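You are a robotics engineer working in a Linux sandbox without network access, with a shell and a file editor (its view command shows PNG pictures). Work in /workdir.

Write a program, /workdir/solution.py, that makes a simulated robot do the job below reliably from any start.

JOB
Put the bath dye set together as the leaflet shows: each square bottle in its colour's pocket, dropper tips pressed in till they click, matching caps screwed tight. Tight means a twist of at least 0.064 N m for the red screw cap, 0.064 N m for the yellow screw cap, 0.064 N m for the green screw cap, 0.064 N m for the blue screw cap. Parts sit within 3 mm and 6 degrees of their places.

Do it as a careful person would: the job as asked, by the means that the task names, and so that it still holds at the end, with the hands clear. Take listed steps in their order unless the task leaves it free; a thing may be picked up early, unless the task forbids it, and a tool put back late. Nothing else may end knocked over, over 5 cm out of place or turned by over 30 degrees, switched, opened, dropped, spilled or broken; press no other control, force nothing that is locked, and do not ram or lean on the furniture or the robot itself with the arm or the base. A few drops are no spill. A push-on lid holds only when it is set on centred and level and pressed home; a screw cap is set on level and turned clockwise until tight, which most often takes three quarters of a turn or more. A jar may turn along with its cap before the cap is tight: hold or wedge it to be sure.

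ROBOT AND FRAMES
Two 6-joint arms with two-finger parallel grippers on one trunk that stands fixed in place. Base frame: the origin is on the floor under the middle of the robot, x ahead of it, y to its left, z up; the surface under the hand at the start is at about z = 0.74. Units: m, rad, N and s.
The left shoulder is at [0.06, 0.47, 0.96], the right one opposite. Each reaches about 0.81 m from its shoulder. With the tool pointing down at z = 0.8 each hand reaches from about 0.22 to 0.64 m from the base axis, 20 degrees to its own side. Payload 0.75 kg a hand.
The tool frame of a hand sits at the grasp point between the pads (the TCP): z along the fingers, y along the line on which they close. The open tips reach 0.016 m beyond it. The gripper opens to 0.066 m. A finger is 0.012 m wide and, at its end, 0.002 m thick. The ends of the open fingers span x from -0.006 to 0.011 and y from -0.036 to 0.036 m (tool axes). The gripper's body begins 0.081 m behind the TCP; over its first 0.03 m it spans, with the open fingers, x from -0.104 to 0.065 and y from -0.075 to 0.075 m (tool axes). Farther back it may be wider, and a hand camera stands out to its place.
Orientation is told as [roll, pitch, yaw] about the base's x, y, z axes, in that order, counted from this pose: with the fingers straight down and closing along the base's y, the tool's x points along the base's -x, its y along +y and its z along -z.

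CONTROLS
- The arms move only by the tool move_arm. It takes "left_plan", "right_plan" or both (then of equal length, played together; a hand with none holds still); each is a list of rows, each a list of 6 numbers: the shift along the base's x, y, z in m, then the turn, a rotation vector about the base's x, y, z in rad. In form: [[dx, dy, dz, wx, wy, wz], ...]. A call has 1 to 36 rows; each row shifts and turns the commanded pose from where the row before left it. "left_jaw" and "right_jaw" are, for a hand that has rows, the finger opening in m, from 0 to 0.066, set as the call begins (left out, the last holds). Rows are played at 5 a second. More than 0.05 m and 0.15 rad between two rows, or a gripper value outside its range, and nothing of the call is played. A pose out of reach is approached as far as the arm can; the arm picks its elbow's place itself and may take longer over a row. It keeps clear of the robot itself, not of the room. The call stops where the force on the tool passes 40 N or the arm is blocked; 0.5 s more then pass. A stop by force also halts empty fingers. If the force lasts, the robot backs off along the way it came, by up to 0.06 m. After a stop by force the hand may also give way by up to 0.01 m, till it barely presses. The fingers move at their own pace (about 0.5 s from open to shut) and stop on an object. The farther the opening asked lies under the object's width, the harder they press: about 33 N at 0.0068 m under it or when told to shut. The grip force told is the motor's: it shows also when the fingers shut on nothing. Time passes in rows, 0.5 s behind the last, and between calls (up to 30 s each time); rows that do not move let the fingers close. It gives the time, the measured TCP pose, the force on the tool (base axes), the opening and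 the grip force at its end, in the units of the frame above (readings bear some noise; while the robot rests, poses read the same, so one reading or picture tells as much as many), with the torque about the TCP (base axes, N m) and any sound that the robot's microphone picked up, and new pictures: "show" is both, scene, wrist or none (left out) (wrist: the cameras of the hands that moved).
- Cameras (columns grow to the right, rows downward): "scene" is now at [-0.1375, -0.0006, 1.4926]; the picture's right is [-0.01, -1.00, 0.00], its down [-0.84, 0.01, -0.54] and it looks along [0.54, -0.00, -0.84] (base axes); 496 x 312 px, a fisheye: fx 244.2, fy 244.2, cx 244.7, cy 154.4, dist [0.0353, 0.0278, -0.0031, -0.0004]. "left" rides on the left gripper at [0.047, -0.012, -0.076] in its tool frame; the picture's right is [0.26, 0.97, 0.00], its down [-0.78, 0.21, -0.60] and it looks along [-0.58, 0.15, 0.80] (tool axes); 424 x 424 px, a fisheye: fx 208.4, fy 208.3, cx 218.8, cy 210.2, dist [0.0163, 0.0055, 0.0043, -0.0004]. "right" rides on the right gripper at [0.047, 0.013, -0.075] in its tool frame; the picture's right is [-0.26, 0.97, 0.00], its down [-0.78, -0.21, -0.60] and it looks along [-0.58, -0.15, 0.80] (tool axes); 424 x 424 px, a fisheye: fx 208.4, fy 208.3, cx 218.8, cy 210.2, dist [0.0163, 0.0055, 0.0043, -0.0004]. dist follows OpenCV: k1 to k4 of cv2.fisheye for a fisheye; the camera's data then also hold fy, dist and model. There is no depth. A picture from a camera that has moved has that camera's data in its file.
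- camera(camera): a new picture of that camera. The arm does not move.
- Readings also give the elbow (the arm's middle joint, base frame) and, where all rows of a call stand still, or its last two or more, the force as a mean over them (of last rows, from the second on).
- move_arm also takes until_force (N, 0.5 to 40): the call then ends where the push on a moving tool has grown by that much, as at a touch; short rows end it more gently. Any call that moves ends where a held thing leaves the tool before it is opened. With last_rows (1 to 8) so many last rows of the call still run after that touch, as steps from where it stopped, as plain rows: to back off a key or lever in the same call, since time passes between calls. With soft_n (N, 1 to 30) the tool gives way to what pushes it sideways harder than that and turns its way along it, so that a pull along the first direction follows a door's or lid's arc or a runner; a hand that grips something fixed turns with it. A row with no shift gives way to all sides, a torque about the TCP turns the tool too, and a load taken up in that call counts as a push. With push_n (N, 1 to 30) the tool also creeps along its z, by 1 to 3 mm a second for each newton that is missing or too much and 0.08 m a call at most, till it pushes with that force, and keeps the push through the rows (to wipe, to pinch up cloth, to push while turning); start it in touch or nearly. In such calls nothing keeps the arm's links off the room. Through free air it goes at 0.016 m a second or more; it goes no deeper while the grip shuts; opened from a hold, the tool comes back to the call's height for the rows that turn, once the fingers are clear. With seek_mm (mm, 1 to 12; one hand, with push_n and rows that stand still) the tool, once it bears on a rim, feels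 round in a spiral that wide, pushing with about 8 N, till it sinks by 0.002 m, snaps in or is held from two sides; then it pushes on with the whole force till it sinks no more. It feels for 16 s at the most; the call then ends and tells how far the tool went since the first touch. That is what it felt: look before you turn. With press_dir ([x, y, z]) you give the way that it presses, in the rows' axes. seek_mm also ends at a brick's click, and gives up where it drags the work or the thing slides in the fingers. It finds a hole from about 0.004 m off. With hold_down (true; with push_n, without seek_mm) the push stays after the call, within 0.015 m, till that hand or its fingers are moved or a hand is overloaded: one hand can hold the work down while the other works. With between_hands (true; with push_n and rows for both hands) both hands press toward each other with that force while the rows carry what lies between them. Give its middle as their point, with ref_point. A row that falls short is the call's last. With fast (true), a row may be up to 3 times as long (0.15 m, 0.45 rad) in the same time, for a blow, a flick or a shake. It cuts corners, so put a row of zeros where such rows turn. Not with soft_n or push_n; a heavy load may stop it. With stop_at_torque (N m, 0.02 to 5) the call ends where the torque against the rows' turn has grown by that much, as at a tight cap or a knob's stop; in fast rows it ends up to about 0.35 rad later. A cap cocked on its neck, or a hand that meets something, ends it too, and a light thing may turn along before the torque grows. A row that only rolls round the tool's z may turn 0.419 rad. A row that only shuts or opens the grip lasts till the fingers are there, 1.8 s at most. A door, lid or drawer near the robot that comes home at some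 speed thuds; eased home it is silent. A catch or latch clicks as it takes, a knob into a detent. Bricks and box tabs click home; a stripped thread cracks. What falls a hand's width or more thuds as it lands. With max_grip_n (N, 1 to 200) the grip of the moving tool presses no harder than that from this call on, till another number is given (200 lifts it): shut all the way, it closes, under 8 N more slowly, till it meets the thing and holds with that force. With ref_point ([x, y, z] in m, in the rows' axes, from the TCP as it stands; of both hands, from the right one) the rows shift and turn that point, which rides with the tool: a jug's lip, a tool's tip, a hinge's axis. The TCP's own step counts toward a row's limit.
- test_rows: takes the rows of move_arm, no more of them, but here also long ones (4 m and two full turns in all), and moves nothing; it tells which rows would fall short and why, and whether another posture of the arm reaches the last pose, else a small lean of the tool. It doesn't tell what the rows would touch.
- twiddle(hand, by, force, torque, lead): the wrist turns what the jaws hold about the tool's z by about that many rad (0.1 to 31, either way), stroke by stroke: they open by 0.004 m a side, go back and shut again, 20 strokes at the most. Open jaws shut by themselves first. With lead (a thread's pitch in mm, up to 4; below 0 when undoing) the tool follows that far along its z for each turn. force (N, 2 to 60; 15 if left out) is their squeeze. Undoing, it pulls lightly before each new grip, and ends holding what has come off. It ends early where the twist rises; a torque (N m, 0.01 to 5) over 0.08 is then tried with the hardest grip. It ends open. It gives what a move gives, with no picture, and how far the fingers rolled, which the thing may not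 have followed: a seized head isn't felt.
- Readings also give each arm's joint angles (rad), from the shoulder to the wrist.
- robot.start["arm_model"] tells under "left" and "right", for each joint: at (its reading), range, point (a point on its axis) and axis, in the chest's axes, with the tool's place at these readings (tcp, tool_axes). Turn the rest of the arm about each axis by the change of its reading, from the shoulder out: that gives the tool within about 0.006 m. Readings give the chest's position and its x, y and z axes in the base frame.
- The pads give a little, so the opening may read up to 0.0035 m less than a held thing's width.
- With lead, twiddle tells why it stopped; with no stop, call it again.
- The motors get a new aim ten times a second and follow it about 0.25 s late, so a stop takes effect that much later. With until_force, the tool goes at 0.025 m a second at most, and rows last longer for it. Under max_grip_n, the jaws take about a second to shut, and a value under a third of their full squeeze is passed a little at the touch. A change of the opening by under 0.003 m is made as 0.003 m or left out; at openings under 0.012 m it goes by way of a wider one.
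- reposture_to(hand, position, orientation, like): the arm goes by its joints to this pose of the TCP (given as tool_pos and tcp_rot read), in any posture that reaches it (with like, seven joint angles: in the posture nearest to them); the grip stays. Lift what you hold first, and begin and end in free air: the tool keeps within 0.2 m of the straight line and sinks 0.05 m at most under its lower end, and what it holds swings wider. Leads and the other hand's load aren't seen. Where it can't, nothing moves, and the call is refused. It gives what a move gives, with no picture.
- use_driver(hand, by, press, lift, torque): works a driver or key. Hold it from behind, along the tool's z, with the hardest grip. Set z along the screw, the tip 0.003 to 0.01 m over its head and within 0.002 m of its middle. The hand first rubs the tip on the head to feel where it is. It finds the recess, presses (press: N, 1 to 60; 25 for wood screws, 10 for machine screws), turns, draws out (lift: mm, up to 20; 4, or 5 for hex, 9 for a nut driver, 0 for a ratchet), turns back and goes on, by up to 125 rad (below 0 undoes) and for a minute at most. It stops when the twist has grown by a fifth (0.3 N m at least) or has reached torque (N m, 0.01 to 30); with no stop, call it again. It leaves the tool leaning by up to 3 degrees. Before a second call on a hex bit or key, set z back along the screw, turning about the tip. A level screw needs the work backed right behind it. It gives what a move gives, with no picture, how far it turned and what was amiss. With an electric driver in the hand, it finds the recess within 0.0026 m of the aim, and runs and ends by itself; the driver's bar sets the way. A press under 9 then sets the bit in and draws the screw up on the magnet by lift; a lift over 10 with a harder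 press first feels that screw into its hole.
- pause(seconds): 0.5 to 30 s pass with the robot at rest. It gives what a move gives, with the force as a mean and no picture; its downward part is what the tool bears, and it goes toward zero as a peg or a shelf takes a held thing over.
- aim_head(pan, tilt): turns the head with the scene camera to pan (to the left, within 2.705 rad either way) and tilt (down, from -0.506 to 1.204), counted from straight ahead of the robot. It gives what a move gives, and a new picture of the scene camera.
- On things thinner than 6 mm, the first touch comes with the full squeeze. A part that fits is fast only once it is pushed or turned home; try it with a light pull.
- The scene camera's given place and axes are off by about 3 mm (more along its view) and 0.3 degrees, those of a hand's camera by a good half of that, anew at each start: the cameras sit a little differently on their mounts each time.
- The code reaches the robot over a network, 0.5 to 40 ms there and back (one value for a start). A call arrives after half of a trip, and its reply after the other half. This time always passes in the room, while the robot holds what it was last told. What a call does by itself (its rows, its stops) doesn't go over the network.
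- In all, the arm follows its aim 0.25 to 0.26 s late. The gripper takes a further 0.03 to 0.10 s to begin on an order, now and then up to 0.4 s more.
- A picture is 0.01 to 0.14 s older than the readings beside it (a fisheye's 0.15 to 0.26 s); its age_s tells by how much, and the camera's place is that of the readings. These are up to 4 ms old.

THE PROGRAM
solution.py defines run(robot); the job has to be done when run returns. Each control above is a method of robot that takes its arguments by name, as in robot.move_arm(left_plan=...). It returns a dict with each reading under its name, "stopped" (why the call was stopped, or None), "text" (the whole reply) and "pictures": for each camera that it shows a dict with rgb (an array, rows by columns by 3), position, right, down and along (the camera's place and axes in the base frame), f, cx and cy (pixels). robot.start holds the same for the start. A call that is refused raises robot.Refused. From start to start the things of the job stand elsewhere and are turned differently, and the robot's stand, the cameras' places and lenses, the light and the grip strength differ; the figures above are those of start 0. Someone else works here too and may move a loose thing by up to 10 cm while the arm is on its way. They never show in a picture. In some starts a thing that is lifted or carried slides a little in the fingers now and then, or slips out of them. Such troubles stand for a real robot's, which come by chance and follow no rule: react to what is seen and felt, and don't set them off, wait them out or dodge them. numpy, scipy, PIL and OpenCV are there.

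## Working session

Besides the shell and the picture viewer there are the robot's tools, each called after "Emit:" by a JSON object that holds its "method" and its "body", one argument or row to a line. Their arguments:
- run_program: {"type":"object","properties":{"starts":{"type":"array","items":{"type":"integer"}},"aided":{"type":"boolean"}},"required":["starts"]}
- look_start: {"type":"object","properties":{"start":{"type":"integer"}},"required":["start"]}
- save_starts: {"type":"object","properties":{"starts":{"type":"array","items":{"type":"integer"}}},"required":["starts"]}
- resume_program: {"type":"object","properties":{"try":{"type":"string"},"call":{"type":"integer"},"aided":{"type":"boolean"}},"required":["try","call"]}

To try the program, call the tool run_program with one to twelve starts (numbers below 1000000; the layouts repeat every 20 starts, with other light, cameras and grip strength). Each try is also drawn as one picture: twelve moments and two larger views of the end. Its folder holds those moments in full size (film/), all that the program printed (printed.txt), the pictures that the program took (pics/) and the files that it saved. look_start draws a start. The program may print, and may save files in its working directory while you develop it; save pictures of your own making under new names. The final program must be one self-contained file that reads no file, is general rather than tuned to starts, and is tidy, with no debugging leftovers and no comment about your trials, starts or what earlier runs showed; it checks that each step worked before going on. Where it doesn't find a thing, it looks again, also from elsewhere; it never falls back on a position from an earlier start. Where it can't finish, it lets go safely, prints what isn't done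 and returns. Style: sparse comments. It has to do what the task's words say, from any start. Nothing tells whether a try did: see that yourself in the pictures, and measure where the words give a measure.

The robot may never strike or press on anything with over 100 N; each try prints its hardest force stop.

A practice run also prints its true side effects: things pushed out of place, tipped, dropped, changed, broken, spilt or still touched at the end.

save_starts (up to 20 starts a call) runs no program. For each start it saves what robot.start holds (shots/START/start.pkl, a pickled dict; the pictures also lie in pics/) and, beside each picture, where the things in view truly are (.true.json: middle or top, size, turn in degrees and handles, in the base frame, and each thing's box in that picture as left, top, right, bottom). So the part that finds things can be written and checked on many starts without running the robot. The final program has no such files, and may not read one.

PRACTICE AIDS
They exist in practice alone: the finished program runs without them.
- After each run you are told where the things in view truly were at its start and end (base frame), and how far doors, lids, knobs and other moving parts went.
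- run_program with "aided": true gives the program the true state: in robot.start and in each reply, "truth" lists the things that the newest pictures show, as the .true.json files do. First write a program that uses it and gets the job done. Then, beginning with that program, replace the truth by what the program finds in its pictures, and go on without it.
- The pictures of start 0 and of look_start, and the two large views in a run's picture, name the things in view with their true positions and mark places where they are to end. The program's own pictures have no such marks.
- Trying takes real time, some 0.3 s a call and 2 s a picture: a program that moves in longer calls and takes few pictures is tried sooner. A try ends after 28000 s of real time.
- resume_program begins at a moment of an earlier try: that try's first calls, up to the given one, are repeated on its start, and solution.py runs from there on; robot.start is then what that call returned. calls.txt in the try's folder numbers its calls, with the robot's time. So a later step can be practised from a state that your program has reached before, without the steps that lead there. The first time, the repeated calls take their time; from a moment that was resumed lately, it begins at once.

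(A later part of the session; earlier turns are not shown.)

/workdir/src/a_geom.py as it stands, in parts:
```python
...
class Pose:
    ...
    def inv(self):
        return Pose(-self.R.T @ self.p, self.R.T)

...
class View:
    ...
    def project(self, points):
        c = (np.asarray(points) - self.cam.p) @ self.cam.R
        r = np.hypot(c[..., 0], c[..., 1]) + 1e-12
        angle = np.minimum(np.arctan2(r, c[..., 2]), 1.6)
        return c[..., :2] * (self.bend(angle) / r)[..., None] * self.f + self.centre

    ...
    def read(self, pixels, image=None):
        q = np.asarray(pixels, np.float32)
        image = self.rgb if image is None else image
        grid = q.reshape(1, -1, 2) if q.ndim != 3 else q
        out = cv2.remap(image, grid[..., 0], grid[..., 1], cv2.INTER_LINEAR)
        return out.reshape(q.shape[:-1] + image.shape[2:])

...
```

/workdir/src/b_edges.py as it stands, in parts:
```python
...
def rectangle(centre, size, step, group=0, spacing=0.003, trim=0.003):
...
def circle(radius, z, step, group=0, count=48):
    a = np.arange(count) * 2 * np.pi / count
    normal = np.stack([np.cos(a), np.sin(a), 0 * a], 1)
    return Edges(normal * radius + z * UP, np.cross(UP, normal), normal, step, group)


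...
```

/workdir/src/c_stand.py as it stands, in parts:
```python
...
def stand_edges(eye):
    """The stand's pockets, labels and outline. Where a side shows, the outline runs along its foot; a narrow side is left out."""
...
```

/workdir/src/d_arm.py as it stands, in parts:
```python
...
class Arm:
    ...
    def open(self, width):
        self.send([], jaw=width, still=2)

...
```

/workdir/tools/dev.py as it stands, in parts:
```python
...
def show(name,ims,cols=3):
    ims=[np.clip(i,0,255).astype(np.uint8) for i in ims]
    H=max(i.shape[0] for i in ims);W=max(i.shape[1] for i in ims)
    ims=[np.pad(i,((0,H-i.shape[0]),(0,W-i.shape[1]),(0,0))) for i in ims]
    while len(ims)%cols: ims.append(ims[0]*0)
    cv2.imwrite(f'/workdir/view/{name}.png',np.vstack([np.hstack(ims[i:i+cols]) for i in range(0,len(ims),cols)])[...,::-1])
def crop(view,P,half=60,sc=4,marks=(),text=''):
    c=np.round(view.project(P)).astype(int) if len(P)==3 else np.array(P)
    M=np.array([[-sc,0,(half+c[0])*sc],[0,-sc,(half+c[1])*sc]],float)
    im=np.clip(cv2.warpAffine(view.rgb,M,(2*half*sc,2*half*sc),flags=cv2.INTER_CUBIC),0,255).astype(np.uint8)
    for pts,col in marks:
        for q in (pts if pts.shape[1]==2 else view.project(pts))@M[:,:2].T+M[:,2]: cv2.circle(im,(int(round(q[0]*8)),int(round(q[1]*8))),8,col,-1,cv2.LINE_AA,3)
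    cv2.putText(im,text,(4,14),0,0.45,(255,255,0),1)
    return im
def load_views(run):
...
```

```bash
cd /workdir && for s in 1 2 3 5 9 10 12 13; do echo "=== $s"; grep -E "Trying|Stopped|not admitted|TEXT|== (pull|return|put)|pulled|returned|screwed|cap height|Not done|complete|match " runs/028_start$s/printed.txt | cut -c1-190; done
```

```text
=== 1
[5 6.4]    match 0.78 [439. 125. 774.] yaw -90.0
[8 14.2]    match 0.73 [437.21 124.41 774.  ] yaw -90.0
[19 30.0]    match 0.78 [439. 125. 774.] yaw -90.0
[22 38.8]    match 0.73 [433.82 133.09 774.  ] yaw -87.0
[33 56.1]    match 0.78 [439. 125. 774.] yaw -90.0
[33 56.1] == pull [-66.67 -16.62   0.  ]
[49 82.5]    match 0.82 [376. 113. 774.] yaw -90.0
[49 82.5]    pulled [376.82 112.49 774.  ] yaw -90.1 dye stand [0.372, 0.118, 0.757] y-90 t0
Trying again: the green bottle is not where it was.
[229 289.0] == put_down right dropper tip of the red bottle [ 417.42 -205.29  759.15] yaw -180.0
[274 342.0] move_arm TEXT heard: snap
[292 366.4] == put_down right dropper tip of the yellow bottle [ 427.11 -260.6   759.64] yaw 180.0
[336 417.7] move_arm TEXT heard: snap
[354 445.0] == put_down right dropper tip of the green bottle [398.49 -95.16 759.09] yaw 180.0
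[415 507.3] move_arm TEXT heard: snap
[433 535.5] == put_down right dropper tip of the blue bottle [ 408.65 -149.36  759.49] yaw -180.0
[475 584.4] move_arm TEXT heard: snap
[493 611.3] == put_down right red cap [ 346.3  -156.78  744.99] yaw 137.5
[600 762.9]    screwed 13.0
[603 765.6]    cap height 1.8
[616 787.4] == put_down right yellow cap [ 366.56 -275.42  745.83] yaw -171.9
[708 920.2]    screwed 12.875
[711 923.0]    cap height 0.6
Trying again: the green cap is not where it was.
[732 954.1] == put_down right green cap [ 365.28 -109.85  744.23] yaw -180.0
[840 1102.3]    screwed 13.0
[843 1105.0]    cap height 1.2
[857 1126.0] == put_down right blue cap [ 356.36 -216.36  743.87] yaw -180.0
[953 1259.1]    screwed 13.25
[956 1261.9]    cap height -0.1
[956 1261.9] == return [440.25 124.42 774.  ] yaw -90.0
[971 1286.4]    match 0.48 [524.79 103.22 774.  ] yaw -102.0
[971 1286.4]    returned [523.26 103.19 774.  ] yaw -101.9 dye stand [0.433, 0.116, 0.757] y-91 t0
[971 1286.4] == return [440.25 124.42 774.  ] yaw -90.0
[976 1299.0]    match 0.49 [527.73 102.59 774.  ] yaw -102.0
Trying again: the stand is not where it was.
[976 1299.0] == return [440.25 124.42 774.  ] yaw -90.0
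[981 1311.6]    match 0.48 [534.22 104.28 774.  ] yaw -102.0
Trying again: the stand is not where it was.
Stopped: the stand could not be put back where it stood.
The set is complete.
=== 2
[5 6.3]    match 0.79 [331. -34. 774.] yaw -90.0
[8 14.7]    match 0.69 [337.43 -23.8  774.  ] yaw -86.1
[19 32.0]    match 0.79 [331. -34. 774.] yaw -90.0
[22 39.8]    match 0.76 [326.68 -42.63 774.  ] yaw -86.1
[33 56.2]    match 0.79 [331. -34. 774.] yaw -90.0
[130 165.5] == put_down left green bottle [254.22 188.16 743.15] yaw 2.6
[196 241.7] == put_down left blue bottle [256.4  320.66 743.5 ] yaw -3.5
[263 325.5] == put_down right dropper tip of the red bottle [ 374.47 -353.    759.51] yaw 180.0
[309 380.5] move_arm TEXT heard: snap
[347 427.0] move_arm TEXT heard: snap
[383 463.3] move_arm TEXT heard: snap
[433 524.8] move_arm TEXT heard: snap
[449 542.4] == put_down right red cap [ 309.41 -301.16  745.7 ] yaw 137.5
[539 675.3]    screwed 13.0
[542 678.1]    cap height -1.0
[615 790.4]    screwed 12.875
[618 793.2]    cap height 1.0
Trying again: the green cap is not where it was.
[648 837.1]    match 0.56 [331. -34. 774.] yaw -90.0
Trying again: the stand is not where it was.
[721 952.0]    screwed 13.25
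[724 954.8]    cap height 0.5
[799 1065.1]    screwed 13.0
[802 1067.9]    cap height 2.3
The set is complete.
=== 3
[5 6.4]    match 0.75 [394.  32. 774.] yaw -90.0
[8 14.7]    match 0.67 [397.45  25.96 774.  ] yaw -81.9
[19 31.0]    match 0.75 [394.  32. 774.] yaw -90.0
[22 39.4]    match 0.66 [393.96  28.67 774.  ] yaw -84.9
[33 55.7]    match 0.75 [394.  32. 774.] yaw -90.0
[33 55.7] == pull [-11.76 -24.     0.  ]
[49 82.2]    match 0.75 [391.  14. 774.] yaw -90.0
[49 82.2]    pulled [393.65  14.71 774.  ] yaw -87.4 dye stand [0.394, 0.008, 0.757] y-87 t0
[136 187.3] == put_down left green bottle [308.27 228.06 744.06] yaw 5.4
[199 262.2] == put_down left blue bottle [305.7  360.29 743.96] yaw -1.5
[267 346.4] == put_down right dropper tip of the red bottle [ 423.63 -371.73  758.9 ] yaw 180.0
[310 399.5] move_arm TEXT heard: snap
[326 423.6] == put_down right dropper tip of the yellow bottle [ 410.01 -202.37  758.87] yaw 180.0
[370 475.9] move_arm TEXT heard: snap
[406 518.1] move_arm TEXT heard: snap
[435 547.6] move_arm TEXT heard: snap
[450 564.7] == put_down right red cap [ 352.83 -262.09  744.64] yaw 137.5
[540 696.2]    screwed 13.375
[543 699.0]    cap height 1.0
[558 723.9] == put_down right yellow cap [ 363.14 -382.96  745.48] yaw 137.5
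[656 866.4]    screwed 12.875
[659 869.1]    cap height 1.1
[685 914.9]    match 0.52 [391.52  15.93 774.  ] yaw -84.0
Trying again: the stand is not where it was.
[794 1067.1]    screwed 12.875
[797 1069.9]    cap height 4.8
Trying again: the green cap has not gone down on its thread.
[803 1074.8]    cap height 2.4
[836 1117.9]    screwed 9.336416862624098
[839 1120.7]    cap height 3.2
[864 1156.5]    match 0.48 [391.52  15.93 774.  ] yaw -84.0
Trying again: the stand is not where it was.
[941 1273.3]    screwed 12.875
[944 1276.1]    cap height 1.1
The set is complete.
=== 5
[5 6.1]    match 0.71 [472.  14. 774.] yaw -90.0
[8 14.8]    match 0.72 [468.18  10.96 774.  ] yaw -96.1
[19 32.2]    match 0.71 [472.  14. 774.] yaw -90.0
[22 40.5]    match 0.75 [472.04  22.68 774.  ] yaw -93.0
[33 57.7]    match 0.71 [472.  14. 774.] yaw -90.0
[33 57.7] == pull [-78.43  -9.23   0.  ]
[48 85.4]    match 0.74 [394.  11. 774.] yaw -90.0
[48 85.4]    pulled [393.57   9.67 774.  ] yaw -92.4 dye stand [0.39, 0.015, 0.757] y-93 t0
[144 196.4] == put_down left green bottle [383.01 234.   744.71] yaw 3.6
[215 277.2] == put_down left blue bottle [382.61 366.72 745.06] yaw -1.8
[277 356.9] == put_down right dropper tip of the red bottle [ 421.28 -306.3   759.54] yaw -180.0
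[323 412.4] move_arm TEXT heard: snap
[339 436.3] == put_down right dropper tip of the yellow bottle [ 421.38 -362.38  759.76] yaw -180.0
[381 487.6] move_arm TEXT heard: snap
[421 531.1] move_arm TEXT heard: snap
[452 561.4] move_arm TEXT heard: snap
[468 578.7] == put_down right red cap [ 359.8  -246.83  745.4 ] yaw 137.5
[563 717.3]    screwed 13.25
[566 720.1]    cap height -0.5
[580 740.2] == put_down right yellow cap [ 359.76 -366.99  745.79] yaw 137.5
[666 869.2]    screwed 12.875
[669 871.9]    cap height 1.7
[693 914.6]    match 0.51 [394.  11. 774.] yaw -90.0
Trying again: the stand is not where it was.
[771 1031.5]    screwed 12.875
[774 1034.3]    cap height -0.4
[796 1068.0]    match 0.47 [371.02  13.17 774.  ] yaw -78.0
Trying again: the stand is not where it was.
[801 1079.8]    match 0.47 [371.02  13.17 774.  ] yaw -78.0
Trying again: the stand is not where it was.
[806 1091.5]    match 0.47 [371.02  13.17 774.  ] yaw -78.0
Trying again: the stand is not where it was.
[811 1103.3]    match 0.47 [371.02  13.17 774.  ] yaw -78.0
Trying again: the stand is not where it was.
[816 1115.1]    match 0.47 [371.02  13.17 774.  ] yaw -78.0
Trying again: the stand is not where it was.
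[821 1126.8]    match 0.47 [371.02  13.17 774.  ] yaw -78.0
Trying again: the stand is not where it was.
[826 1138.6]    match 0.47 [371.02  13.17 774.  ] yaw -78.0
Trying again: the stand is not where it was.
=== 9
[5 6.5]    match 0.74 [334. 170. 774.] yaw 90.0
[8 13.8]    match 0.71 [333.19 159.69 774.  ] yaw 91.4
[19 29.4]    match 0.75 [334. 170. 774.] yaw 90.0
[22 38.4]    match 0.38 [336.54 147.71 774.  ] yaw 91.5
[33 59.3]    match 0.75 [334. 170. 774.] yaw 90.0
[196 256.0] == put_down right dropper tip of the red bottle [ 349.16 -231.    760.3 ] yaw -180.0
[242 310.9] move_arm TEXT heard: snap
[260 339.9] == put_down right dropper tip of the yellow bottle [ 348.61 -174.    759.92] yaw -180.0
[305 393.3] move_arm TEXT heard: snap
[323 421.5] == put_down right dropper tip of the green bottle [346.08 -61.83 759.28] yaw -180.0
[371 475.8] move_arm TEXT heard: snap
[389 503.9] == put_down right dropper tip of the blue bottle [ 347.82 -117.04  759.68] yaw -180.0
[443 565.3] move_arm TEXT heard: snap
[461 589.9] == put_down right red cap [ 284.75 -116.02  744.68] yaw 137.5
[549 719.6]    screwed 12.875
[552 722.5]    cap height 2.6
[568 745.6] == put_down right yellow cap [ 287.36 -235.81  745.74] yaw 137.5
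[601 791.4]    match 0.53 [334. 167. 774.] yaw 90.0
Trying again: the stand is not where it was.
[610 806.6]    match 0.53 [334. 167. 774.] yaw 90.0
Trying again: the stand is not where it was.
[619 821.2]    match 0.53 [334. 167. 774.] yaw 90.0
Trying again: the stand is not where it was.
[629 836.5]    match 0.53 [334. 167. 774.] yaw 90.0
Trying again: the stand is not where it was.
[639 852.3]    match 0.53 [334. 167. 774.] yaw 90.0
Trying again: the stand is not where it was.
[649 868.0]    match 0.53 [334. 167. 774.] yaw 90.0
Trying again: the stand is not where it was.
[658 883.1]    match 0.53 [334. 167. 774.] yaw 90.0
Trying again: the stand is not where it was.
[667 897.9]    match 0.53 [334. 167. 774.] yaw 90.0
Trying again: the stand is not where it was.
=== 10
[5 6.5]    match 0.76 [322.  65. 774.] yaw -90.0
[8 14.4]    match 0.75 [318.5  70.9 774. ] yaw -85.9
[19 30.4]    match 0.76 [322.  65. 774.] yaw -90.0
[22 38.7]    match 0.77 [325.15  71.06 774.  ] yaw -91.9
[33 56.7]    match 0.76 [322.  65. 774.] yaw -90.0
[39 67.7]    not admitted [230.27 383.2  802.5 ] yaw 100.0
[40 67.7]    not admitted [229.08 389.89 802.5 ] yaw -80.0
[76 100.9]    not admitted [225.27 518.56 802.5 ] yaw 180.0
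[77 100.9]    not admitted [221.87 515.16 802.5 ] yaw 90.0
[78 100.9]    not admitted [221.87 521.96 802.5 ] yaw -90.0
[79 100.9]    not admitted [218.47 518.56 802.5 ] yaw -0.0
[81 100.9]    not admitted [221.87 512.36 801.05] yaw 90.0
[82 100.9]    not admitted [221.87 524.77 801.05] yaw -90.0
[83 100.9]    not admitted [215.67 518.56 801.05] yaw -0.0
[84 100.9]    not admitted [222.16 518.56 803.06] yaw 180.0
[85 100.9]    not admitted [221.87 518.27 803.06] yaw 90.0
[86 100.9]    not admitted [221.87 518.86 803.06] yaw -90.0
[101 117.7] == put_down left yellow bottle [219.76 518.61 742.58] yaw -1.7
[223 231.7]    not admitted [229.21 452.36 802.5 ] yaw 180.0
[224 231.7]    not admitted [225.81 448.96 802.5 ] yaw 90.0
[225 231.7]    not admitted [225.81 455.76 802.5 ] yaw -90.0
[227 231.7]    not admitted [225.81 446.15 801.05] yaw 90.0
[228 231.7]    not admitted [225.81 458.56 801.05] yaw -90.0
[229 231.7]    not admitted [219.61 452.36 801.05] yaw -0.0
[230 231.7]    not admitted [226.1  452.36 803.06] yaw 180.0
[231 231.7]    not admitted [225.81 452.06 803.06] yaw 90.0
[232 231.7]    not admitted [225.81 452.65 803.06] yaw -90.0
[249 253.2] == put_down left blue bottle [223.62 452.63 742.48] yaw 1.3
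[322 340.1] == put_down right dropper tip of the red bottle [ 301.75 -241.6   758.75] yaw 180.0
[372 395.1] move_arm TEXT heard: snap
[391 421.9] == put_down right dropper tip of the yellow bottle [ 289.33 -130.39  758.61] yaw 180.0
[435 471.1] move_arm TEXT heard: snap
[466 508.2] move_arm TEXT heard: snap
[498 538.5] move_arm TEXT heard: snap
[516 555.6] == put_down right red cap [ 232.96 -189.06  744.92] yaw 137.5
[611 689.6]    screwed 13.0
[614 692.4]    cap height -1.6
[630 713.7] == put_down right yellow cap [ 246.43 -308.77  745.26] yaw 137.5
[718 840.9]    screwed 13.125
[721 843.6]    cap height -0.3
[725 857.0] move_arm TEXT right hand out of reach, approached as far as the arm can: row 6 (row 6: the arm would meet the robot's body; short by 0.012 m and 0.0 rad)
Trying again: the right arm was stopped: it cannot get there.
[734 874.1] move_arm TEXT right hand out of reach, approached as far as the arm can: row 4 (row 4: the arm would meet the robot's body; short by 0.011 m and 0.0 rad)
Trying again: the right arm was stopped: it cannot get there.
[743 890.8] move_arm TEXT right hand out of reach, approached as far as the arm can: row 4 (row 4: the arm would meet the robot's body; short by 0.01 m and 0.0 rad)
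Trying again: the right arm was stopped: it cannot get there.
[752 907.9] move_arm TEXT right hand out of reach, approached as far as the arm can: row 4 (row 4: the arm would meet the robot's body; short by 0.011 m and 0.0 rad)
Trying again: the right arm was stopped: it cannot get there.
[761 925.0] move_arm TEXT right hand out of reach, approached as far as the arm can: row 4 (row 4: the arm would meet the robot's body; short by 0.013 m and 0.0 rad)
Trying again: the right arm was stopped: it cannot get there.
[770 941.9] move_arm TEXT right hand out of reach, approached as far as the arm can: row 4 (row 4: the arm would meet the robot's body; short by 0.013 m and 0.0 rad)
Trying again: the right arm was stopped: it cannot get there.
[779 959.0] move_arm TEXT right hand out of reach, approached as far as the arm can: row 4 (row 4: the arm would meet the robot's body; short by 0.014 m and 0.0 rad)
Trying again: the right arm was stopped: it cannot get there.
[788 976.0] move_arm TEXT right hand out of reach, approached as far as the arm can: row 4 (row 4: the arm would meet the robot's body; short by 0.017 m and 0.0 rad)
Trying again: the right arm was stopped: it cannot get there.
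=== 12
[5 6.0]    match 0.77 [478.  83. 774.] yaw -90.0
[8 14.1]    match 0.68 [483.31  72.56 774.  ] yaw -88.5
[19 31.4]    match 0.77 [478.  83. 774.] yaw -90.0
[22 40.0]    match 0.73 [468.31  75.17 774.  ] yaw -88.5
[33 58.4]    match 0.77 [478.  83. 774.] yaw -90.0
[33 58.4] == pull [-86.27 -24.     0.  ]
[49 87.1]    match 0.72 [397.  65. 774.] yaw -90.0
[49 87.1]    pulled [398.06  65.18 774.  ] yaw -87.2 dye stand [0.396, 0.057, 0.757] y-87 t0
[180 236.2] == put_down left blue bottle [361.96 410.25 745.07] yaw 7.8
[246 320.7] == put_down right dropper tip of the red bottle [ 422.96 -242.5   757.93] yaw -180.0
[290 374.3] move_arm TEXT heard: snap
[307 398.8] == put_down right dropper tip of the yellow bottle [ 423.53 -298.68  757.68] yaw 180.0
[351 451.7] move_arm TEXT heard: snap
[369 476.7] == put_down right dropper tip of the green bottle [ 423.86 -130.35  758.57] yaw -180.0
Trying again: the dropper tip of the green bottle is not where it was.
[417 535.1] move_arm TEXT heard: snap
[456 581.1] move_arm TEXT heard: snap
[471 598.1] == put_down right red cap [ 361.36 -184.25  744.72] yaw 137.5
[576 749.0]    screwed 13.25
[579 751.8]    cap height 0.0
[592 771.4] == put_down right yellow cap [ 361.38 -304.79  744.39] yaw 137.5
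[696 924.0]    screwed 13.0
[699 926.8]    cap height 1.9
[714 953.8] == put_down right green cap [ 361.51 -123.69  745.1 ] yaw 180.0
[826 1116.3]    screwed 13.0
[829 1119.1]    cap height 2.2
[854 1161.2]    match 0.45 [ 174.25 -258.68  774.  ] yaw 102.0
Trying again: the stand is not where it was.
[859 1171.4]    match 0.45 [375.46  67.26 774.  ] yaw -72.0
Trying again: the stand is not where it was.
[864 1183.9]    match 0.45 [375.46  67.26 774.  ] yaw -72.0
Trying again: the stand is not where it was.
[869 1196.5]    match 0.45 [375.46  67.26 774.  ] yaw -72.0
Trying again: the stand is not where it was.
[874 1209.2]    match 0.46 [375.46  67.26 774.  ] yaw -72.0
Trying again: the stand is not where it was.
[879 1221.8]    match 0.45 [375.46  67.26 774.  ] yaw -72.0
Trying again: the stand is not where it was.
[884 1234.4]    match 0.45 [375.46  67.26 774.  ] yaw -72.0
Trying again: the stand is not where it was.
=== 13
[5 5.8]    match 0.76 [517.  29. 774.] yaw -90.0
[8 14.4]    match 0.79 [512.34  18.75 774.  ] yaw -87.1
[19 31.1]    match 0.76 [517.  29. 774.] yaw -90.0
[22 39.7]    match 0.63 [509.48  15.53 774.  ] yaw -87.1
[33 57.7]    match 0.76 [517.  29. 774.] yaw -90.0
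[33 57.7] == pull [-129.41  -24.      0.  ]
[53 91.4]    match 0.8 [391.  11. 774.] yaw -90.0
[53 91.4]    pulled [392.29  11.26 774.  ] yaw -88.7 dye stand [0.387, 0.007, 0.757] y-89 t0
[148 199.5] == put_down left green bottle [451.57 262.41 744.29] yaw 8.6
[155 222.2]    match 0.71 [391.  11. 774.] yaw -90.0
Trying again: something is in the way on the table.
[155 222.2] == put_down left green bottle [451.57 262.41 744.29] yaw 8.6
Stopped: there is no room to pass the green bottle on.
[155 222.2] == put_down left green bottle [451.57 262.41 744.29] yaw 8.6
Not done: green bottle, blue bottle, dropper tip of the red bottle, dropper tip of the yellow bottle, dropper tip of the green bottle, dropper tip of the blue bottle, red cap, yellow cap, gr
```

```bash
cd /workdir && cat tools/dev.py tools/k16.py tools/lay.py tools/ed.py; python3 tools/lay.py
```

```text
import sys,glob,json,pickle,time,os
exec(''.join(open(f).read() for f in sorted(glob.glob('/workdir/src/[a-y]_*.py'))))
np.set_printoptions(suppress=True,linewidth=220,precision=2)
def start(s): return pickle.load(open(f'/workdir/shots/{s}/start.pkl','rb'))
def things(s):
    T={}
    for c in ['scene','left','right']:
        for t in json.load(open(f'/workdir/shots/{s}/pics/000_{c}.true.json'))['things']: T[(t['name'],tuple(t['centre']))]=t
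    return list(T.values())
def named(T,n): return [t for t in T if t['name']==n]
def show(name,ims,cols=3):
    ims=[np.clip(i,0,255).astype(np.uint8) for i in ims]
    H=max(i.shape[0] for i in ims);W=max(i.shape[1] for i in ims)
    ims=[np.pad(i,((0,H-i.shape[0]),(0,W-i.shape[1]),(0,0))) for i in ims]
    while len(ims)%cols: ims.append(ims[0]*0)
    cv2.imwrite(f'/workdir/view/{name}.png',np.vstack([np.hstack(ims[i:i+cols]) for i in range(0,len(ims),cols)])[...,::-1])
def crop(view,P,half=60,sc=4,marks=(),text=''):
    c=np.round(view.project(P)).astype(int) if len(P)==3 else np.array(P)
    M=np.array([[-sc,0,(half+c[0])*sc],[0,-sc,(half+c[1])*sc]],float)
    im=np.clip(cv2.warpAffine(view.rgb,M,(2*half*sc,2*half*sc),flags=cv2.INTER_CUBIC),0,255).astype(np.uint8)
    for pts,col in marks:
        for q in (pts if pts.shape[1]==2 else view.project(pts))@M[:,:2].T+M[:,2]: cv2.circle(im,(int(round(q[0]*8)),int(round(q[1]*8))),8,col,-1,cv2.LINE_AA,3)
    cv2.putText(im,text,(4,14),0,0.45,(255,255,0),1)
    return im
def load_views(run):
    V=[]; out=[]; extra=None; g=glob.glob(f'/workdir/runs/{run}/views.seq') or glob.glob(f'/workdir/runs/{run}*/views.seq')
    if g:
        with open(g[0],'rb') as f:
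            while f.peek(1): out.append(pickle.load(f))
    else: out,extra=pickle.load(open(glob.glob(f'/workdir/runs/{run}*/views.pkl')[0],'rb'))
    for tag,d in out:
        v=View.__new__(View); v.__dict__.update({k:(Pose(x[1],x[2]) if isinstance(x,tuple) and len(x)==3 and x[0]=='pose' else x) for k,x in d.items()})
        v.rgb=v.rgb.astype(np.float32); v.free=np.ones(v.rgb.shape[:2],np.float32); v.tag=tag; V.append(v)
    return V,extra
def side(view,xy,z0,z1,half=0.022,px=0.00008,text=''):
    d=unit(np.r_[xy-view.cam.p[:2],0]); r=np.cross(d,UP)
    u,z=np.meshgrid(np.arange(-half,half,px),np.arange(z1,z0,-px))
    P=np.r_[xy,0]+u[...,None]*r+z[...,None]*UP
    q=view.project(P).astype(np.float32); im=np.clip(cv2.remap(view.rgb,q[...,0],q[...,1],cv2.INTER_CUBIC),0,255).astype(np.uint8)
    for k in range(int(np.ceil(z0*200)),int(z1*200)+1):
        y=int(round((z1-k/200)/px)); cv2.putText(im,str(k*5),(2,y+4),0,0.4,(0,255,0),1)
        for j in range(-int(half*200),int(half*200)+1): cv2.circle(im,(int(round((j/200+half)/px)),y),1 if j else 2,(0,255,0),-1)
    cv2.putText(im,text,(60,14),0,0.5,(255,255,0),1)
    return im
exec(open('/workdir/tools/dev.py').read())
V,_=load_views(sys.argv[1]); ims=[]
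for i in map(int,sys.argv[2:]):
    v=V[i]; name,p,R,p0,R0=[f for f in v.fits if f[0]=='stand'][-1]
    P=Pose(p,R); e=stand_edges(P.inv()(v.cam.p))
    ims.append(crop(v,P.p,150,2,[],f'v{i}'))
    ims.append(crop(v,P.p,150,2,[(P(e.point),(0,255,0))],f'v{i}'))
show('f',ims,2)
import json,glob,pickle
for s in range(20):
    T={}
    for c in ['scene','left','right']:
        for t in json.load(open(f'shots/{s}/pics/000_{c}.true.json'))['things']:
            T[(t['name'],tuple(t['centre']))]=t
    st=pickle.load(open(f'shots/{s}/start.pkl','rb'))
    print('---',s,st['head pan, tilt'],st['left_tool_pos'],st['right_tool_pos'])
    print('; '.join(f"{k[0].replace(' stock bottle','B').replace(' screw cap','C').replace('dropper ','')} {k[1][0]:.3f},{k[1][1]:.3f}"+(f",{t['yaw']:.0f}" if 'cap' not in k[0][-3:] and 'tip' not in k[0] else '') for k,t in sorted(T.items())))
def sub(f,a,b,n=1):
    f='/workdir/'+(f if '/' in f else 'src/'+f)
    s=open(f).read(); assert s.count(a)>=1,(f,a)
    assert n==0 or s.count(a)==1,('multiple',f,a)
    open(f,'w').write(s.replace(a,b))
--- 0 [-0.009, 1.002] [0.3103, 0.1713, 1.0664] [0.2668, -0.1133, 1.0739]
blueC 0.252,-0.184; blueB 0.278,0.500,-84; cap tray 0.279,-0.153,-88; tip 0.311,-0.068; tip 0.313,-0.124; tip 0.315,-0.180; tip 0.318,-0.236; dye stand 0.378,0.127,-88; greenC 0.247,-0.064; greenB 0.297,0.369,-78; measuring jug 0.515,-0.075,-90; redC 0.250,-0.124; redB 0.288,0.435,-79; spare cup 0.515,0.090,-90; yellowC 0.255,-0.244; yellowB 0.269,0.565,-87
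--- 1 [0.56, 0.817] [0.2759, 0.091, 1.0819] [0.3224, -0.1467, 1.0594]
bath bomb 0.620,-0.250,-90; blueC 0.356,-0.215; blueB 0.328,0.419,-94; cap tray 0.378,-0.180,-80; tip 0.398,-0.091; tip 0.408,-0.146; tip 0.418,-0.202; tip 0.428,-0.257; dye stand 0.435,0.130,-90; greenC 0.335,-0.097; greenB 0.324,0.287,-88; measuring jug 0.565,-0.075,-90; redC 0.345,-0.156; redB 0.326,0.353,-89; yellowC 0.367,-0.274; yellowB 0.330,0.485,-97
--- 2 [-0.133, 0.763] [0.3538, 0.0075, 0.9603] [0.4063, -0.4336, 0.9843]
blueC 0.306,-0.361; blueB 0.253,0.323,-92; cap tray 0.331,-0.329,-85; tip 0.358,-0.242; tip 0.363,-0.298; tip 0.368,-0.354; tip 0.373,-0.409; dye stand 0.337,-0.031,-89; greenC 0.295,-0.242; greenB 0.252,0.191,-86; redC 0.300,-0.301; redB 0.252,0.257,-87; spare cup 0.515,-0.060,-90; spare cup 0.530,0.040,-90; yellowC 0.311,-0.421; yellowB 0.253,0.389,-95
--- 3 [0.098, 0.852] [0.352, 0.0391, 1.0146] [0.4294, -0.3682, 1.0382]
bath bomb 0.620,-0.350,-90; blueC 0.357,-0.324; blueB 0.304,0.361,-91; cap tray 0.382,-0.292,-86; tip 0.410,-0.205; tip 0.415,-0.261; tip 0.419,-0.317; tip 0.424,-0.373; dye stand 0.397,0.025,-87; greenC 0.347,-0.204; greenB 0.306,0.229,-85; measuring jug 0.565,-0.175,-90; redC 0.352,-0.264; redB 0.305,0.295,-86; yellowC 0.361,-0.383; yellowB 0.303,0.427,-94
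--- 4 [0.435, 1.091] [0.395, 0.1371, 0.9621] [0.3246, -0.1415, 1.0306]
blueC 0.288,-0.217; blueB 0.276,0.494,-103; tip 0.342,-0.281; tip 0.351,-0.225; tip 0.359,-0.170; tip 0.368,-0.115; dye stand 0.371,0.123,-94; greenC 0.307,-0.099; greenB 0.251,0.364,-97; measuring jug 0.515,-0.075,-90; redC 0.298,-0.158; redB 0.263,0.429,-98; spare cup 0.515,0.090,-90; spare cup 0.530,0.190,-90; yellowC 0.278,-0.276; yellowB 0.288,0.559,-106
--- 5 [0.417, 1.124] [0.3473, 0.0654, 0.9609] [0.4185, -0.328, 1.0712]
blueC 0.357,-0.308; blueB 0.382,0.366,-92; bottle tray 0.382,0.333,-90; cap tray 0.385,-0.277,-90; tip 0.419,-0.193; tip 0.420,-0.305; tip 0.420,-0.249; tip 0.421,-0.361; dye stand 0.467,0.019,-93; greenC 0.356,-0.188; greenB 0.382,0.234,-86; redC 0.357,-0.248; redB 0.382,0.300,-87; spare cup 0.615,-0.010,-90; yellowC 0.358,-0.368; yellowB 0.382,0.432,-95
--- 6 [-0.176, 0.55] [0.3433, 0.0864, 0.9972] [0.4424, -0.3175, 1.0051]
blueC 0.387,-0.271; blueB 0.360,0.411,-87; cap tray 0.420,-0.247,-100; tip 0.439,-0.335; tip 0.449,-0.280; tip 0.459,-0.225; tip 0.469,-0.170; drying tray 0.632,-0.375,-90; dye stand 0.440,0.071,-92; greenC 0.408,-0.153; greenB 0.370,0.279,-81; measuring jug 0.615,-0.125,-90; redC 0.397,-0.212; redB 0.365,0.345,-82; yellowC 0.376,-0.330; yellowB 0.354,0.476,-90
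--- 7 [0.145, 1.168] [0.3535, -0.0168, 0.9605] [0.381, -0.4572, 1.0236]
blueC 0.271,-0.387; blueB 0.220,0.327,-90; tip 0.333,-0.441; tip 0.334,-0.385; tip 0.334,-0.329; tip 0.334,-0.273; dye stand 0.331,-0.030,-94; greenC 0.271,-0.267; greenB 0.225,0.195,-84; measuring jug 0.465,-0.225,-90; redC 0.271,-0.327; redB 0.222,0.261,-85; spare cup 0.465,-0.060,-90; spare cup 0.480,0.040,-90; yellowC 0.270,-0.447; yellowB 0.217,0.393,-93
--- 8 [0.421, 1.122] [0.272, 0.0998, 1.0702] [0.3325, -0.122, 1.0442]
bath bomb 0.520,-0.250,-90; blueC 0.230,-0.213; blueB 0.221,0.464,-84; cap tray 0.259,-0.183,-91; tip 0.291,-0.268; tip 0.293,-0.212; tip 0.294,-0.156; tip 0.296,-0.100; dye stand 0.329,0.126,-88; greenC 0.233,-0.093; greenB 0.238,0.333,-78; measuring jug 0.465,-0.075,-90; redC 0.231,-0.153; redB 0.229,0.398,-79; yellowC 0.228,-0.273; yellowB 0.212,0.529,-87
--- 9 [0.651, 1.201] [0.367, 0.2008, 1.0435] [0.279, -0.0798, 1.0658]
blueC 0.275,-0.184; blueB 0.290,0.537,-89; cap tray 0.303,-0.154,-90; tip 0.338,-0.238; tip 0.338,-0.182; tip 0.338,-0.126; tip 0.338,-0.070; dye stand 0.334,0.168,91; greenC 0.275,-0.064; greenB 0.296,0.405,-83; redC 0.275,-0.124; redB 0.293,0.471,-84; spare cup 0.515,0.140,-90; spare cup 0.530,0.240,-90; yellowC 0.275,-0.244; yellowB 0.287,0.603,-92
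--- 10 [0.539, 1.201] [0.2837, 0.0629, 1.0902] [0.3953, -0.255, 1.0446]
bath bomb 0.520,-0.300,-90; blueC 0.239,-0.251; blueB 0.220,0.451,-88; cap tray 0.264,-0.218,-84; tip 0.289,-0.130; tip 0.295,-0.186; tip 0.302,-0.242; tip 0.308,-0.297; dye stand 0.322,0.069,-89; greenC 0.226,-0.131; greenB 0.228,0.319,-82; measuring jug 0.465,-0.125,-90; redC 0.232,-0.191; redB 0.224,0.385,-83; yellowC 0.246,-0.310; yellowB 0.215,0.517,-91
--- 11 [0.353, 0.88] [0.391, 0.2473, 0.997] [0.3494, -0.0564, 0.962]
blueC 0.266,-0.183; blueB 0.239,0.549,-92; cap tray 0.292,-0.151,-86; tip 0.321,-0.065; tip 0.325,-0.121; tip 0.329,-0.177; tip 0.332,-0.233; dye stand 0.332,0.166,-89; greenC 0.258,-0.063; greenB 0.239,0.417,-86; measuring jug 0.465,-0.025,-90; redC 0.262,-0.123; redB 0.239,0.483,-87; spare cup 0.480,0.240,-90; yellowC 0.270,-0.243; yellowB 0.239,0.615,-95
--- 12 [0.101, 0.904] [0.342, 0.0936, 1.0354] [0.3597, -0.2126, 1.0273]
blueC 0.355,-0.244; blueB 0.365,0.408,-83; cap tray 0.384,-0.214,-91; tip 0.418,-0.298; tip 0.418,-0.242; tip 0.419,-0.186; tip 0.420,-0.130; dye stand 0.477,0.076,-89; greenC 0.357,-0.124; greenB 0.386,0.278,-77; measuring jug 0.615,-0.125,-90; redC 0.356,-0.184; redB 0.376,0.343,-78; spare cup 0.615,0.040,-90; yellowC 0.355,-0.304; yellowB 0.354,0.473,-86
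--- 13 [0.19, 0.96] [0.3418, 0.0922, 0.9897] [0.3592, -0.2147, 1.0304]
blueC 0.450,-0.302; blueB 0.441,0.392,-88; bottle tray 0.443,0.359,-86; cap tray 0.479,-0.273,-93; tip 0.510,-0.359; tip 0.513,-0.303; tip 0.516,-0.247; tip 0.518,-0.191; dye stand 0.512,0.023,-90; greenC 0.456,-0.182; greenB 0.450,0.260,-82; measuring jug 0.665,-0.175,-90; redC 0.453,-0.242; redB 0.445,0.326,-83; yellowC 0.447,-0.362; yellowB 0.436,0.458,-91
--- 14 [-0.065, 0.902] [0.3334, 0.1198, 1.0261] [0.3324, -0.1199, 1.0099]
blueC 0.317,-0.234; blueB 0.309,0.458,-85; cap tray 0.345,-0.205,-92; tip 0.378,-0.290; tip 0.380,-0.234; tip 0.381,-0.178; tip 0.383,-0.122; dye stand 0.435,0.130,-90; greenC 0.320,-0.114; greenB 0.324,0.327,-79; measuring jug 0.565,-0.075,-90; redC 0.318,-0.174; redB 0.316,0.393,-80; spare cup 0.565,0.090,-90; yellowC 0.315,-0.294; yellowB 0.301,0.524,-88
--- 15 [0.202, 1.012] [0.352, 0.0341, 0.961] [0.3439, -0.2386, 1.0442]
blueC 0.364,-0.306; blueB 0.320,0.386,-100; cap tray 0.390,-0.274,-86; tip 0.419,-0.187; tip 0.423,-0.243; tip 0.427,-0.299; tip 0.431,-0.355; dye stand 0.435,0.030,-90; greenC 0.355,-0.186; greenB 0.301,0.256,-94; redC 0.360,-0.246; redB 0.311,0.321,-95; spare cup 0.565,-0.010,-90; spare cup 0.580,0.090,-90; yellowC 0.369,-0.365; yellowB 0.330,0.452,-103
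--- 16 [0.07, 0.909] [0.3518, 0.0363, 0.9609] [0.4266, -0.3717, 1.0472]
blueC 0.387,-0.300; blueB 0.362,0.347,-86; cap tray 0.423,-0.280,-108; tip 0.430,-0.371; tip 0.448,-0.317; tip 0.465,-0.264; tip 0.483,-0.211; dye stand 0.467,0.021,-96; greenC 0.425,-0.186; greenB 0.375,0.216,-80; redC 0.406,-0.243; redB 0.369,0.282,-81; spare cup 0.615,-0.010,-90; spare cup 0.630,0.090,-90; yellowC 0.368,-0.357; yellowB 0.355,0.413,-89
--- 17 [0.279, 0.869] [0.3483, 0.0607, 0.9824] [0.4605, -0.3822, 1.0121]
bath bomb 0.670,-0.350,-90; blueC 0.364,-0.326; blueB 0.390,0.388,-93; cap tray 0.388,-0.293,-82; tip 0.411,-0.205; tip 0.419,-0.260; tip 0.426,-0.316; tip 0.433,-0.371; drying tray 0.632,-0.425,-90; dye stand 0.480,0.026,-96; greenC 0.348,-0.207; greenB 0.388,0.256,-87; redC 0.356,-0.267; redB 0.389,0.322,-88; yellowC 0.372,-0.386; yellowB 0.390,0.454,-96
--- 18 [0.229, 0.613] [0.3236, 0.1453, 1.0148] [0.3255, -0.1399, 1.0246]
blueC 0.291,-0.180; blueB 0.297,0.471,-98; cap tray 0.322,-0.153,-95; tip 0.349,-0.240; tip 0.354,-0.184; tip 0.359,-0.128; tip 0.364,-0.072; dye stand 0.385,0.130,-90; greenC 0.302,-0.061; greenB 0.284,0.340,-92; measuring jug 0.515,-0.075,-90; redC 0.297,-0.120; redB 0.291,0.405,-93; spare cup 0.515,0.090,-90; yellowC 0.286,-0.240; yellowB 0.304,0.537,-101
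--- 19 [0.014, 1.183] [0.3392, 0.1031, 1.0382] [0.3144, -0.1631, 1.0577]
blueC 0.388,-0.268; blueB 0.384,0.405,-100; cap tray 0.423,-0.246,-106; tip 0.435,-0.336; tip 0.450,-0.282; tip 0.465,-0.228; tip 0.480,-0.175; dye stand 0.477,0.078,-92; greenC 0.420,-0.152; greenB 0.365,0.274,-94; measuring jug 0.615,-0.125,-90; redC 0.404,-0.210; redB 0.375,0.339,-95; spare cup 0.615,0.040,-90; yellowC 0.372,-0.325; yellowB 0.394,0.470,-103
```

```bash
cd /workdir && for s in 2 3 5 9 12; do echo "=== $s"; grep -B7 -m2 "Trying again: the stand" runs/028_start$s/printed.txt | grep -E "sight_stand|settled|==" | cut -c1-170; done; echo; grep -h "sight_stand" runs/028_start*/printed.txt | awk '{print $6}' | awk -F/ '{printf "%d/%d ", $1,$2}' | fold -w 200
```

```text
=== 2
[643 825.4]    settled right p [349.6  -60.32 866.41] err [-0.41  0.88  0.44] [-0.06  0.12  0.08] F [0.8, 1.0, 1.3] Mz 0.03 gap 26.7 g 20.9
[645 826.5]    v75 fit sight_stand 29/42 at [341.5  -33.54 776.16] moved [-1.43 -2.32  0.84] [ 0.2  -0.05 -0.23]
=== 3
[680 903.2]    settled right p [401.48 -19.29 868.73] err [0.42 0.96 2.7 ] [ 0.2   0.01 -0.22] F [7.4, 9.4, 0.6] Mz 0.0 gap 26.8 g 24.6
[682 904.3]    v79 fit sight_stand 51/62 at [394.82  11.18 775.18] moved [1.9  0.47 0.62] [-0.05 -0.07  0.15]
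[859 1145.0]    settled right p [405.81 -83.12 867.55] err [ 0.37 -1.44  0.42] [-0.1   0.04 -0.24] F [6.7, 6.9, -1.4] Mz 0.01 gap 26.8 g 24.4
[861 1146.0]    v89 fit sight_stand 48/48 at [393.78  10.71 775.21] moved [-1.04 -0.11  0.09] [ 0.13 -0.07 -0.41]
=== 5
[688 903.3]    settled right p [400.68 -18.66 868.34] err [ 0.14 -0.09  1.03] [ 0.11 -0.48 -0.09] F [1.2, 1.7, 2.0] Mz 0.0 gap 26.8 g 33.0
[690 904.3]    v80 fit sight_stand 22/23 at [394.74  13.26 773.88] moved [-0.18  0.27 -0.11] [-0.04 -0.14 -0.28]
[791 1056.3]    settled right p [396.84 -78.08 867.74] err [ 0.6  -0.2   0.51] [0.21 0.08 0.  ] F [1.6, 2.8, 2.1] Mz 0.0 gap 26.8 g 33.4
[793 1057.3]    v88 fit sight_stand 50/53 at [393.31  13.94 773.52] moved [-1.02 -0.36 -0.98] [ 0.49 -0.04 -0.36]
=== 9
[597 786.6]    settled left p [322.24 140.61 868.16] err [ 0.96  1.03 -0.78] [0.16 0.05 0.04] F [0.9, -0.7, 2.8] Mz 0.02 gap 26.2 g 32.8
[599 787.6]    v72 fit sight_stand 32/43 at [331.35 169.2  773.93] moved [ 1.53 -1.4  -2.25] [ 0.09 -0.02  0.03]
[606 801.8]    settled left p [325.16 138.74 867.55] err [ 0.23 -0.79 -0.57] [ 0.11 -0.06  0.04] F [1.0, -0.5, 1.7] Mz -0.02 gap 26.2 g 33.2
[608 802.9]    v75 fit sight_stand 37/53 at [329.62 169.59 775.1 ] moved [-0.8  -0.44 -0.03] [ 0.    0.14 -0.59]
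=== 12
[849 1149.6]    settled right p [412.08 -35.63 866.8 ] err [-0.24  0.34 -0.64] [ 0.12 -0.11  0.16] F [1.4, 1.7, 2.1] Mz -0.01 gap 26.7 g 33.3
[851 1150.6]    v90 fit sight_stand 43/43 at [398.53  56.37 774.27] moved [-2.08  0.11  0.22] [0.   0.06 0.14]
[854 1161.2] == place right blue cap [ 361.4  -244.22  745.25] yaw 180.0
[857 1168.1]    v92 fit sight_stand 0/55 at [ 174.27 -258.68  774.  ] moved [0. 0. 0.] [0. 0. 0.]

392/458 335/387 205/229 195/215 241/267 228/257 167/180 165/180 143/155 140/158 234/277 209/246 234/279 230/293 218/284 230/278 227/284 235/297 220/286 241/242 169/181 159/163 273/323 221/278 199/226 
200/214 222/264 252/298 189/211 181/194 189/194 227/275 153/195 25/348 16/352 298/306 337/351 249/266 244/261 239/263 253/267 262/272 266/276 151/157 138/145 215/221 238/252 195/196 279/286 105/108 98
/98 120/127 103/104 225/235 158/171 151/156 194/200 185/216 294/296 381/431 335/376 322/344 318/338 249/266 235/258 232/258 228/258 238/259 142/169 131/146 250/276 214/236 248/278 237/280 239/273 230/
270 125/155 105/109 262/307 196/235 198/201 196/202 237/282 236/241 189/190 223/271 249/253 71/111 43/43 0/55 29/264 30/272 33/302 26/291 32/271 399/464 298/380 338/346 326/339 245/264 249/260 282/292
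 331/348 250/270 242/258 222/244 209/233 137/145 139/151 234/276 235/244 107/162 102/109 117/136 110/128 117/128 95/101 246/295 157/158 151/155 105/156 67/79 258/316 87/125 29/42 127/134 174/183 211/2
31 119/128 64/78 265/317 369/421 347/384 276/285 318/341 241/265 240/261 187/202 187/199 133/165 130/139 213/218 218/245 263/290 243/281 88/101 63/96 110/143 95/97 211/223 191/235 205/215 190/194 229/
288 259/302 68/81 51/62 268/323 253/285 77/108 69/70 91/110 104/111 48/48 171/218 209/241 288/295 330/402 318/379 341/367 291/299 245/271 254/272 215/242 220/241 225/239 148/160 147/164 236/307 220/23
8 197/198 252/287 111/154 75/105 107/115 115/121 250/301 163/166 201/208 200/218 184/194 232/237 96/137 22/23 249/318 225/259 315/335 74/103 50/53 25/232 17/233 25/235 20/241 22/233 26/235 227/245 223
/255 221/235 207/219 160/172 163/175 177/184 173/181 125/139 113/115 103/144 121/159 130/156 96/109 162/203 128/155 138/146 110/126 73/84 194/200 102/124 32/43 78/119 37/53 79/119 58/66 80/126 52/61 8
4/135 45/52 85/137 41/49 82/144 54/58 86/120 30/33 
```

```bash
cd /workdir && cat > tools/k20.py <<'E'
exec(open('/workdir/tools/dev.py').read())
ims=[]
for a in sys.argv[1:]:
    run,*idx=a.split(':'); V,_=load_views(run)
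    for i in map(int,idx):
        v=V[i]; marks=[]
        for name,p,R,p0,R0 in getattr(v,'fits',[]):
            if name=='stand':
                P=Pose(p,R); marks=[(P(stand_edges(P.inv()(v.cam.p)).point),(0,255,0))]
        im=np.clip(v.rgb,0,255).astype(np.uint8); im=cv2.resize(im,None,fx=1.3,fy=1.3,interpolation=cv2.INTER_CUBIC)
        for pts,col in marks:
            for q in (v.project(pts)+0.5)*1.3-0.5: cv2.circle(im,(int(q[0]*8),int(q[1]*8)),4,col,-1,cv2.LINE_AA,3)
        cv2.putText(im,f'{run} v{i} {v.tag}',(4,14),0,0.45,(255,255,0),1); ims.append(im)
show('f',ims,3)
E
python3 tools/k20.py 028_start5:79:80:88 028_start9:71:72 028_start12:90
```

```text
(no output)
```

View /workdir/view/f.png

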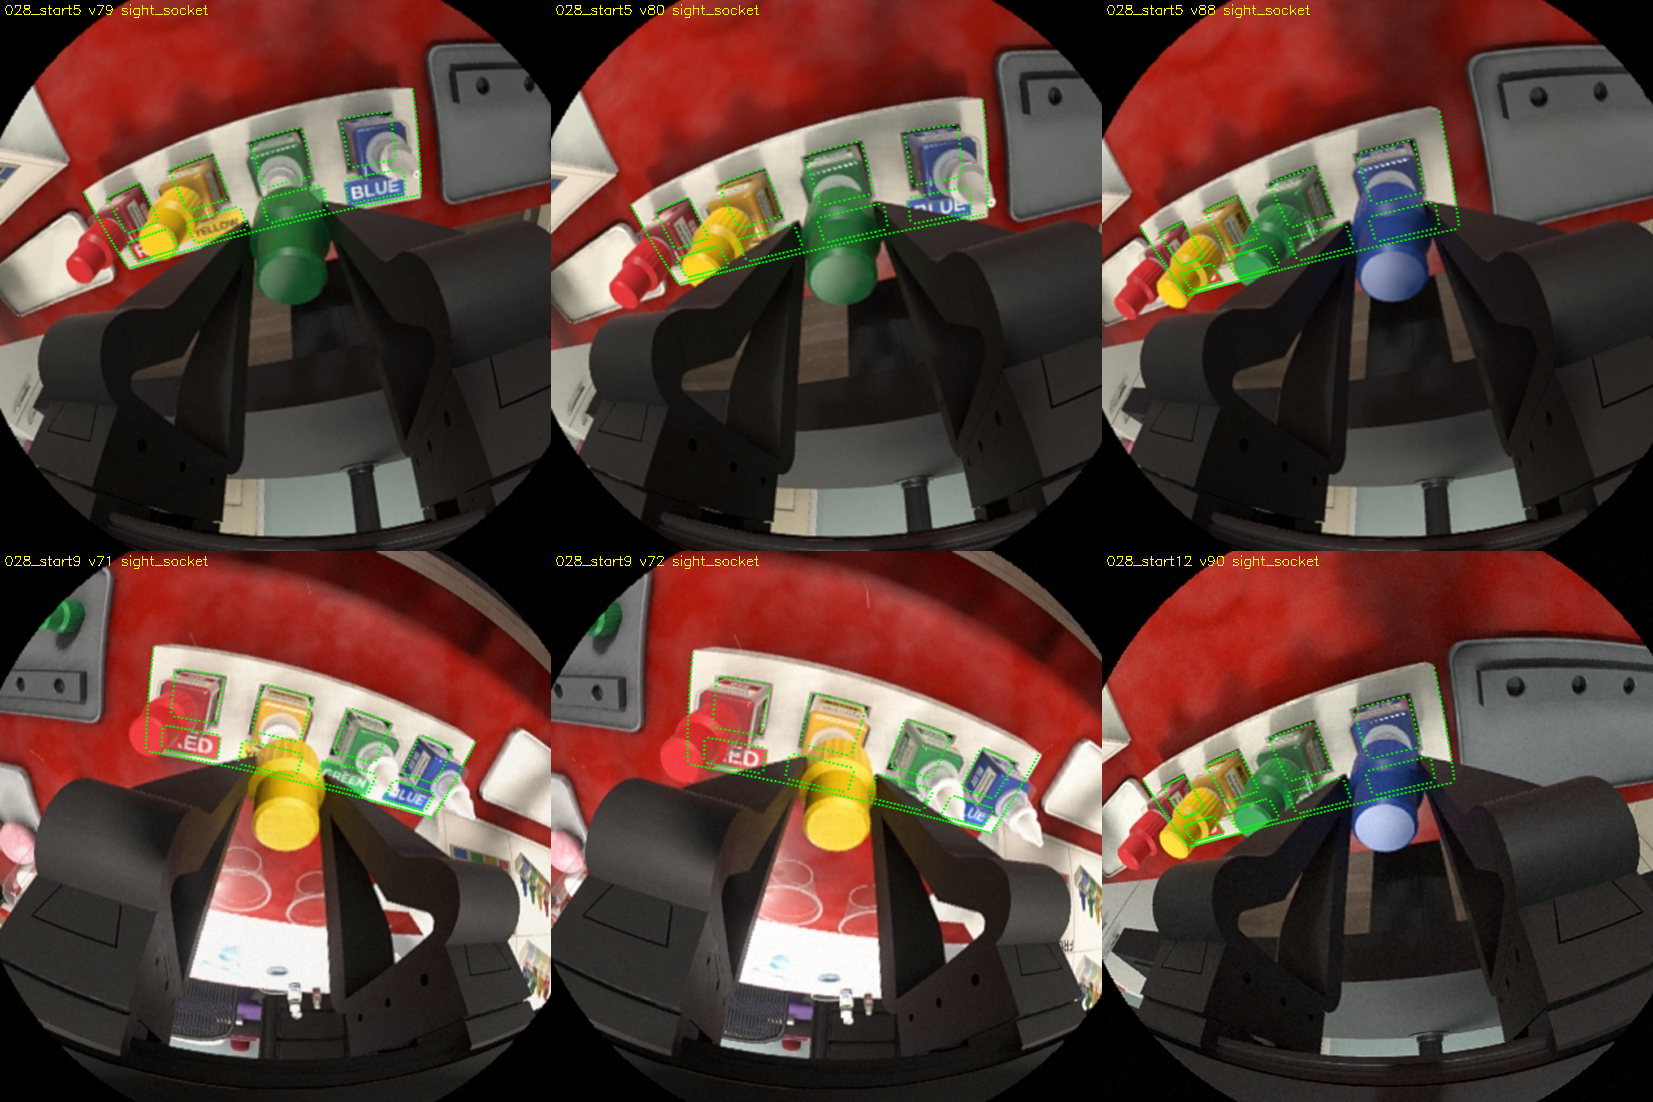

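```bash
cd /workdir && cat > tools/k21.py <<'E'
exec(open('/workdir/tools/dev.py').read())
ims=[]
for a in sys.argv[1:]:
    run,*idx=a.split(':'); V,_=load_views(run)
    for i in map(int,idx):
        v=V[i]
        name,p,R,p0,R0=[f for f in v.fits if f[0]=='stand'][-1]; P=Pose(p,R)
        top=rectangle((0,0,-0.0005),(0.2594,0.0837),0); foot=rectangle((0,0,-0.0335),(0.2594,0.0837),0)
        eye=P.inv()(v.cam.p); print(run,i,eye*1e3)
        c=P(np.array([np.clip(eye[0],-0.1,0.1),0.042*np.sign(eye[1]),0]))
        ims.append(crop(v,c,35,8,[(P(top.point),(0,255,0)),(P(foot.point),(0,255,255))],f'{run} v{i}'))
show('f',ims,3)
E
python3 tools/k21.py 028_start5:79:80:88 028_start9:71:72 028_start12:90
```

```text
028_start5 79 [ 38.76  48.33 184.98]
028_start5 80 [ 40.94  52.81 166.75]
028_start5 88 [100.64  52.94 166.62]
028_start9 71 [-41.5   49.39 189.76]
028_start9 72 [-40.88  54.73 170.71]
028_start12 90 [105.36  55.4  168.98]
```

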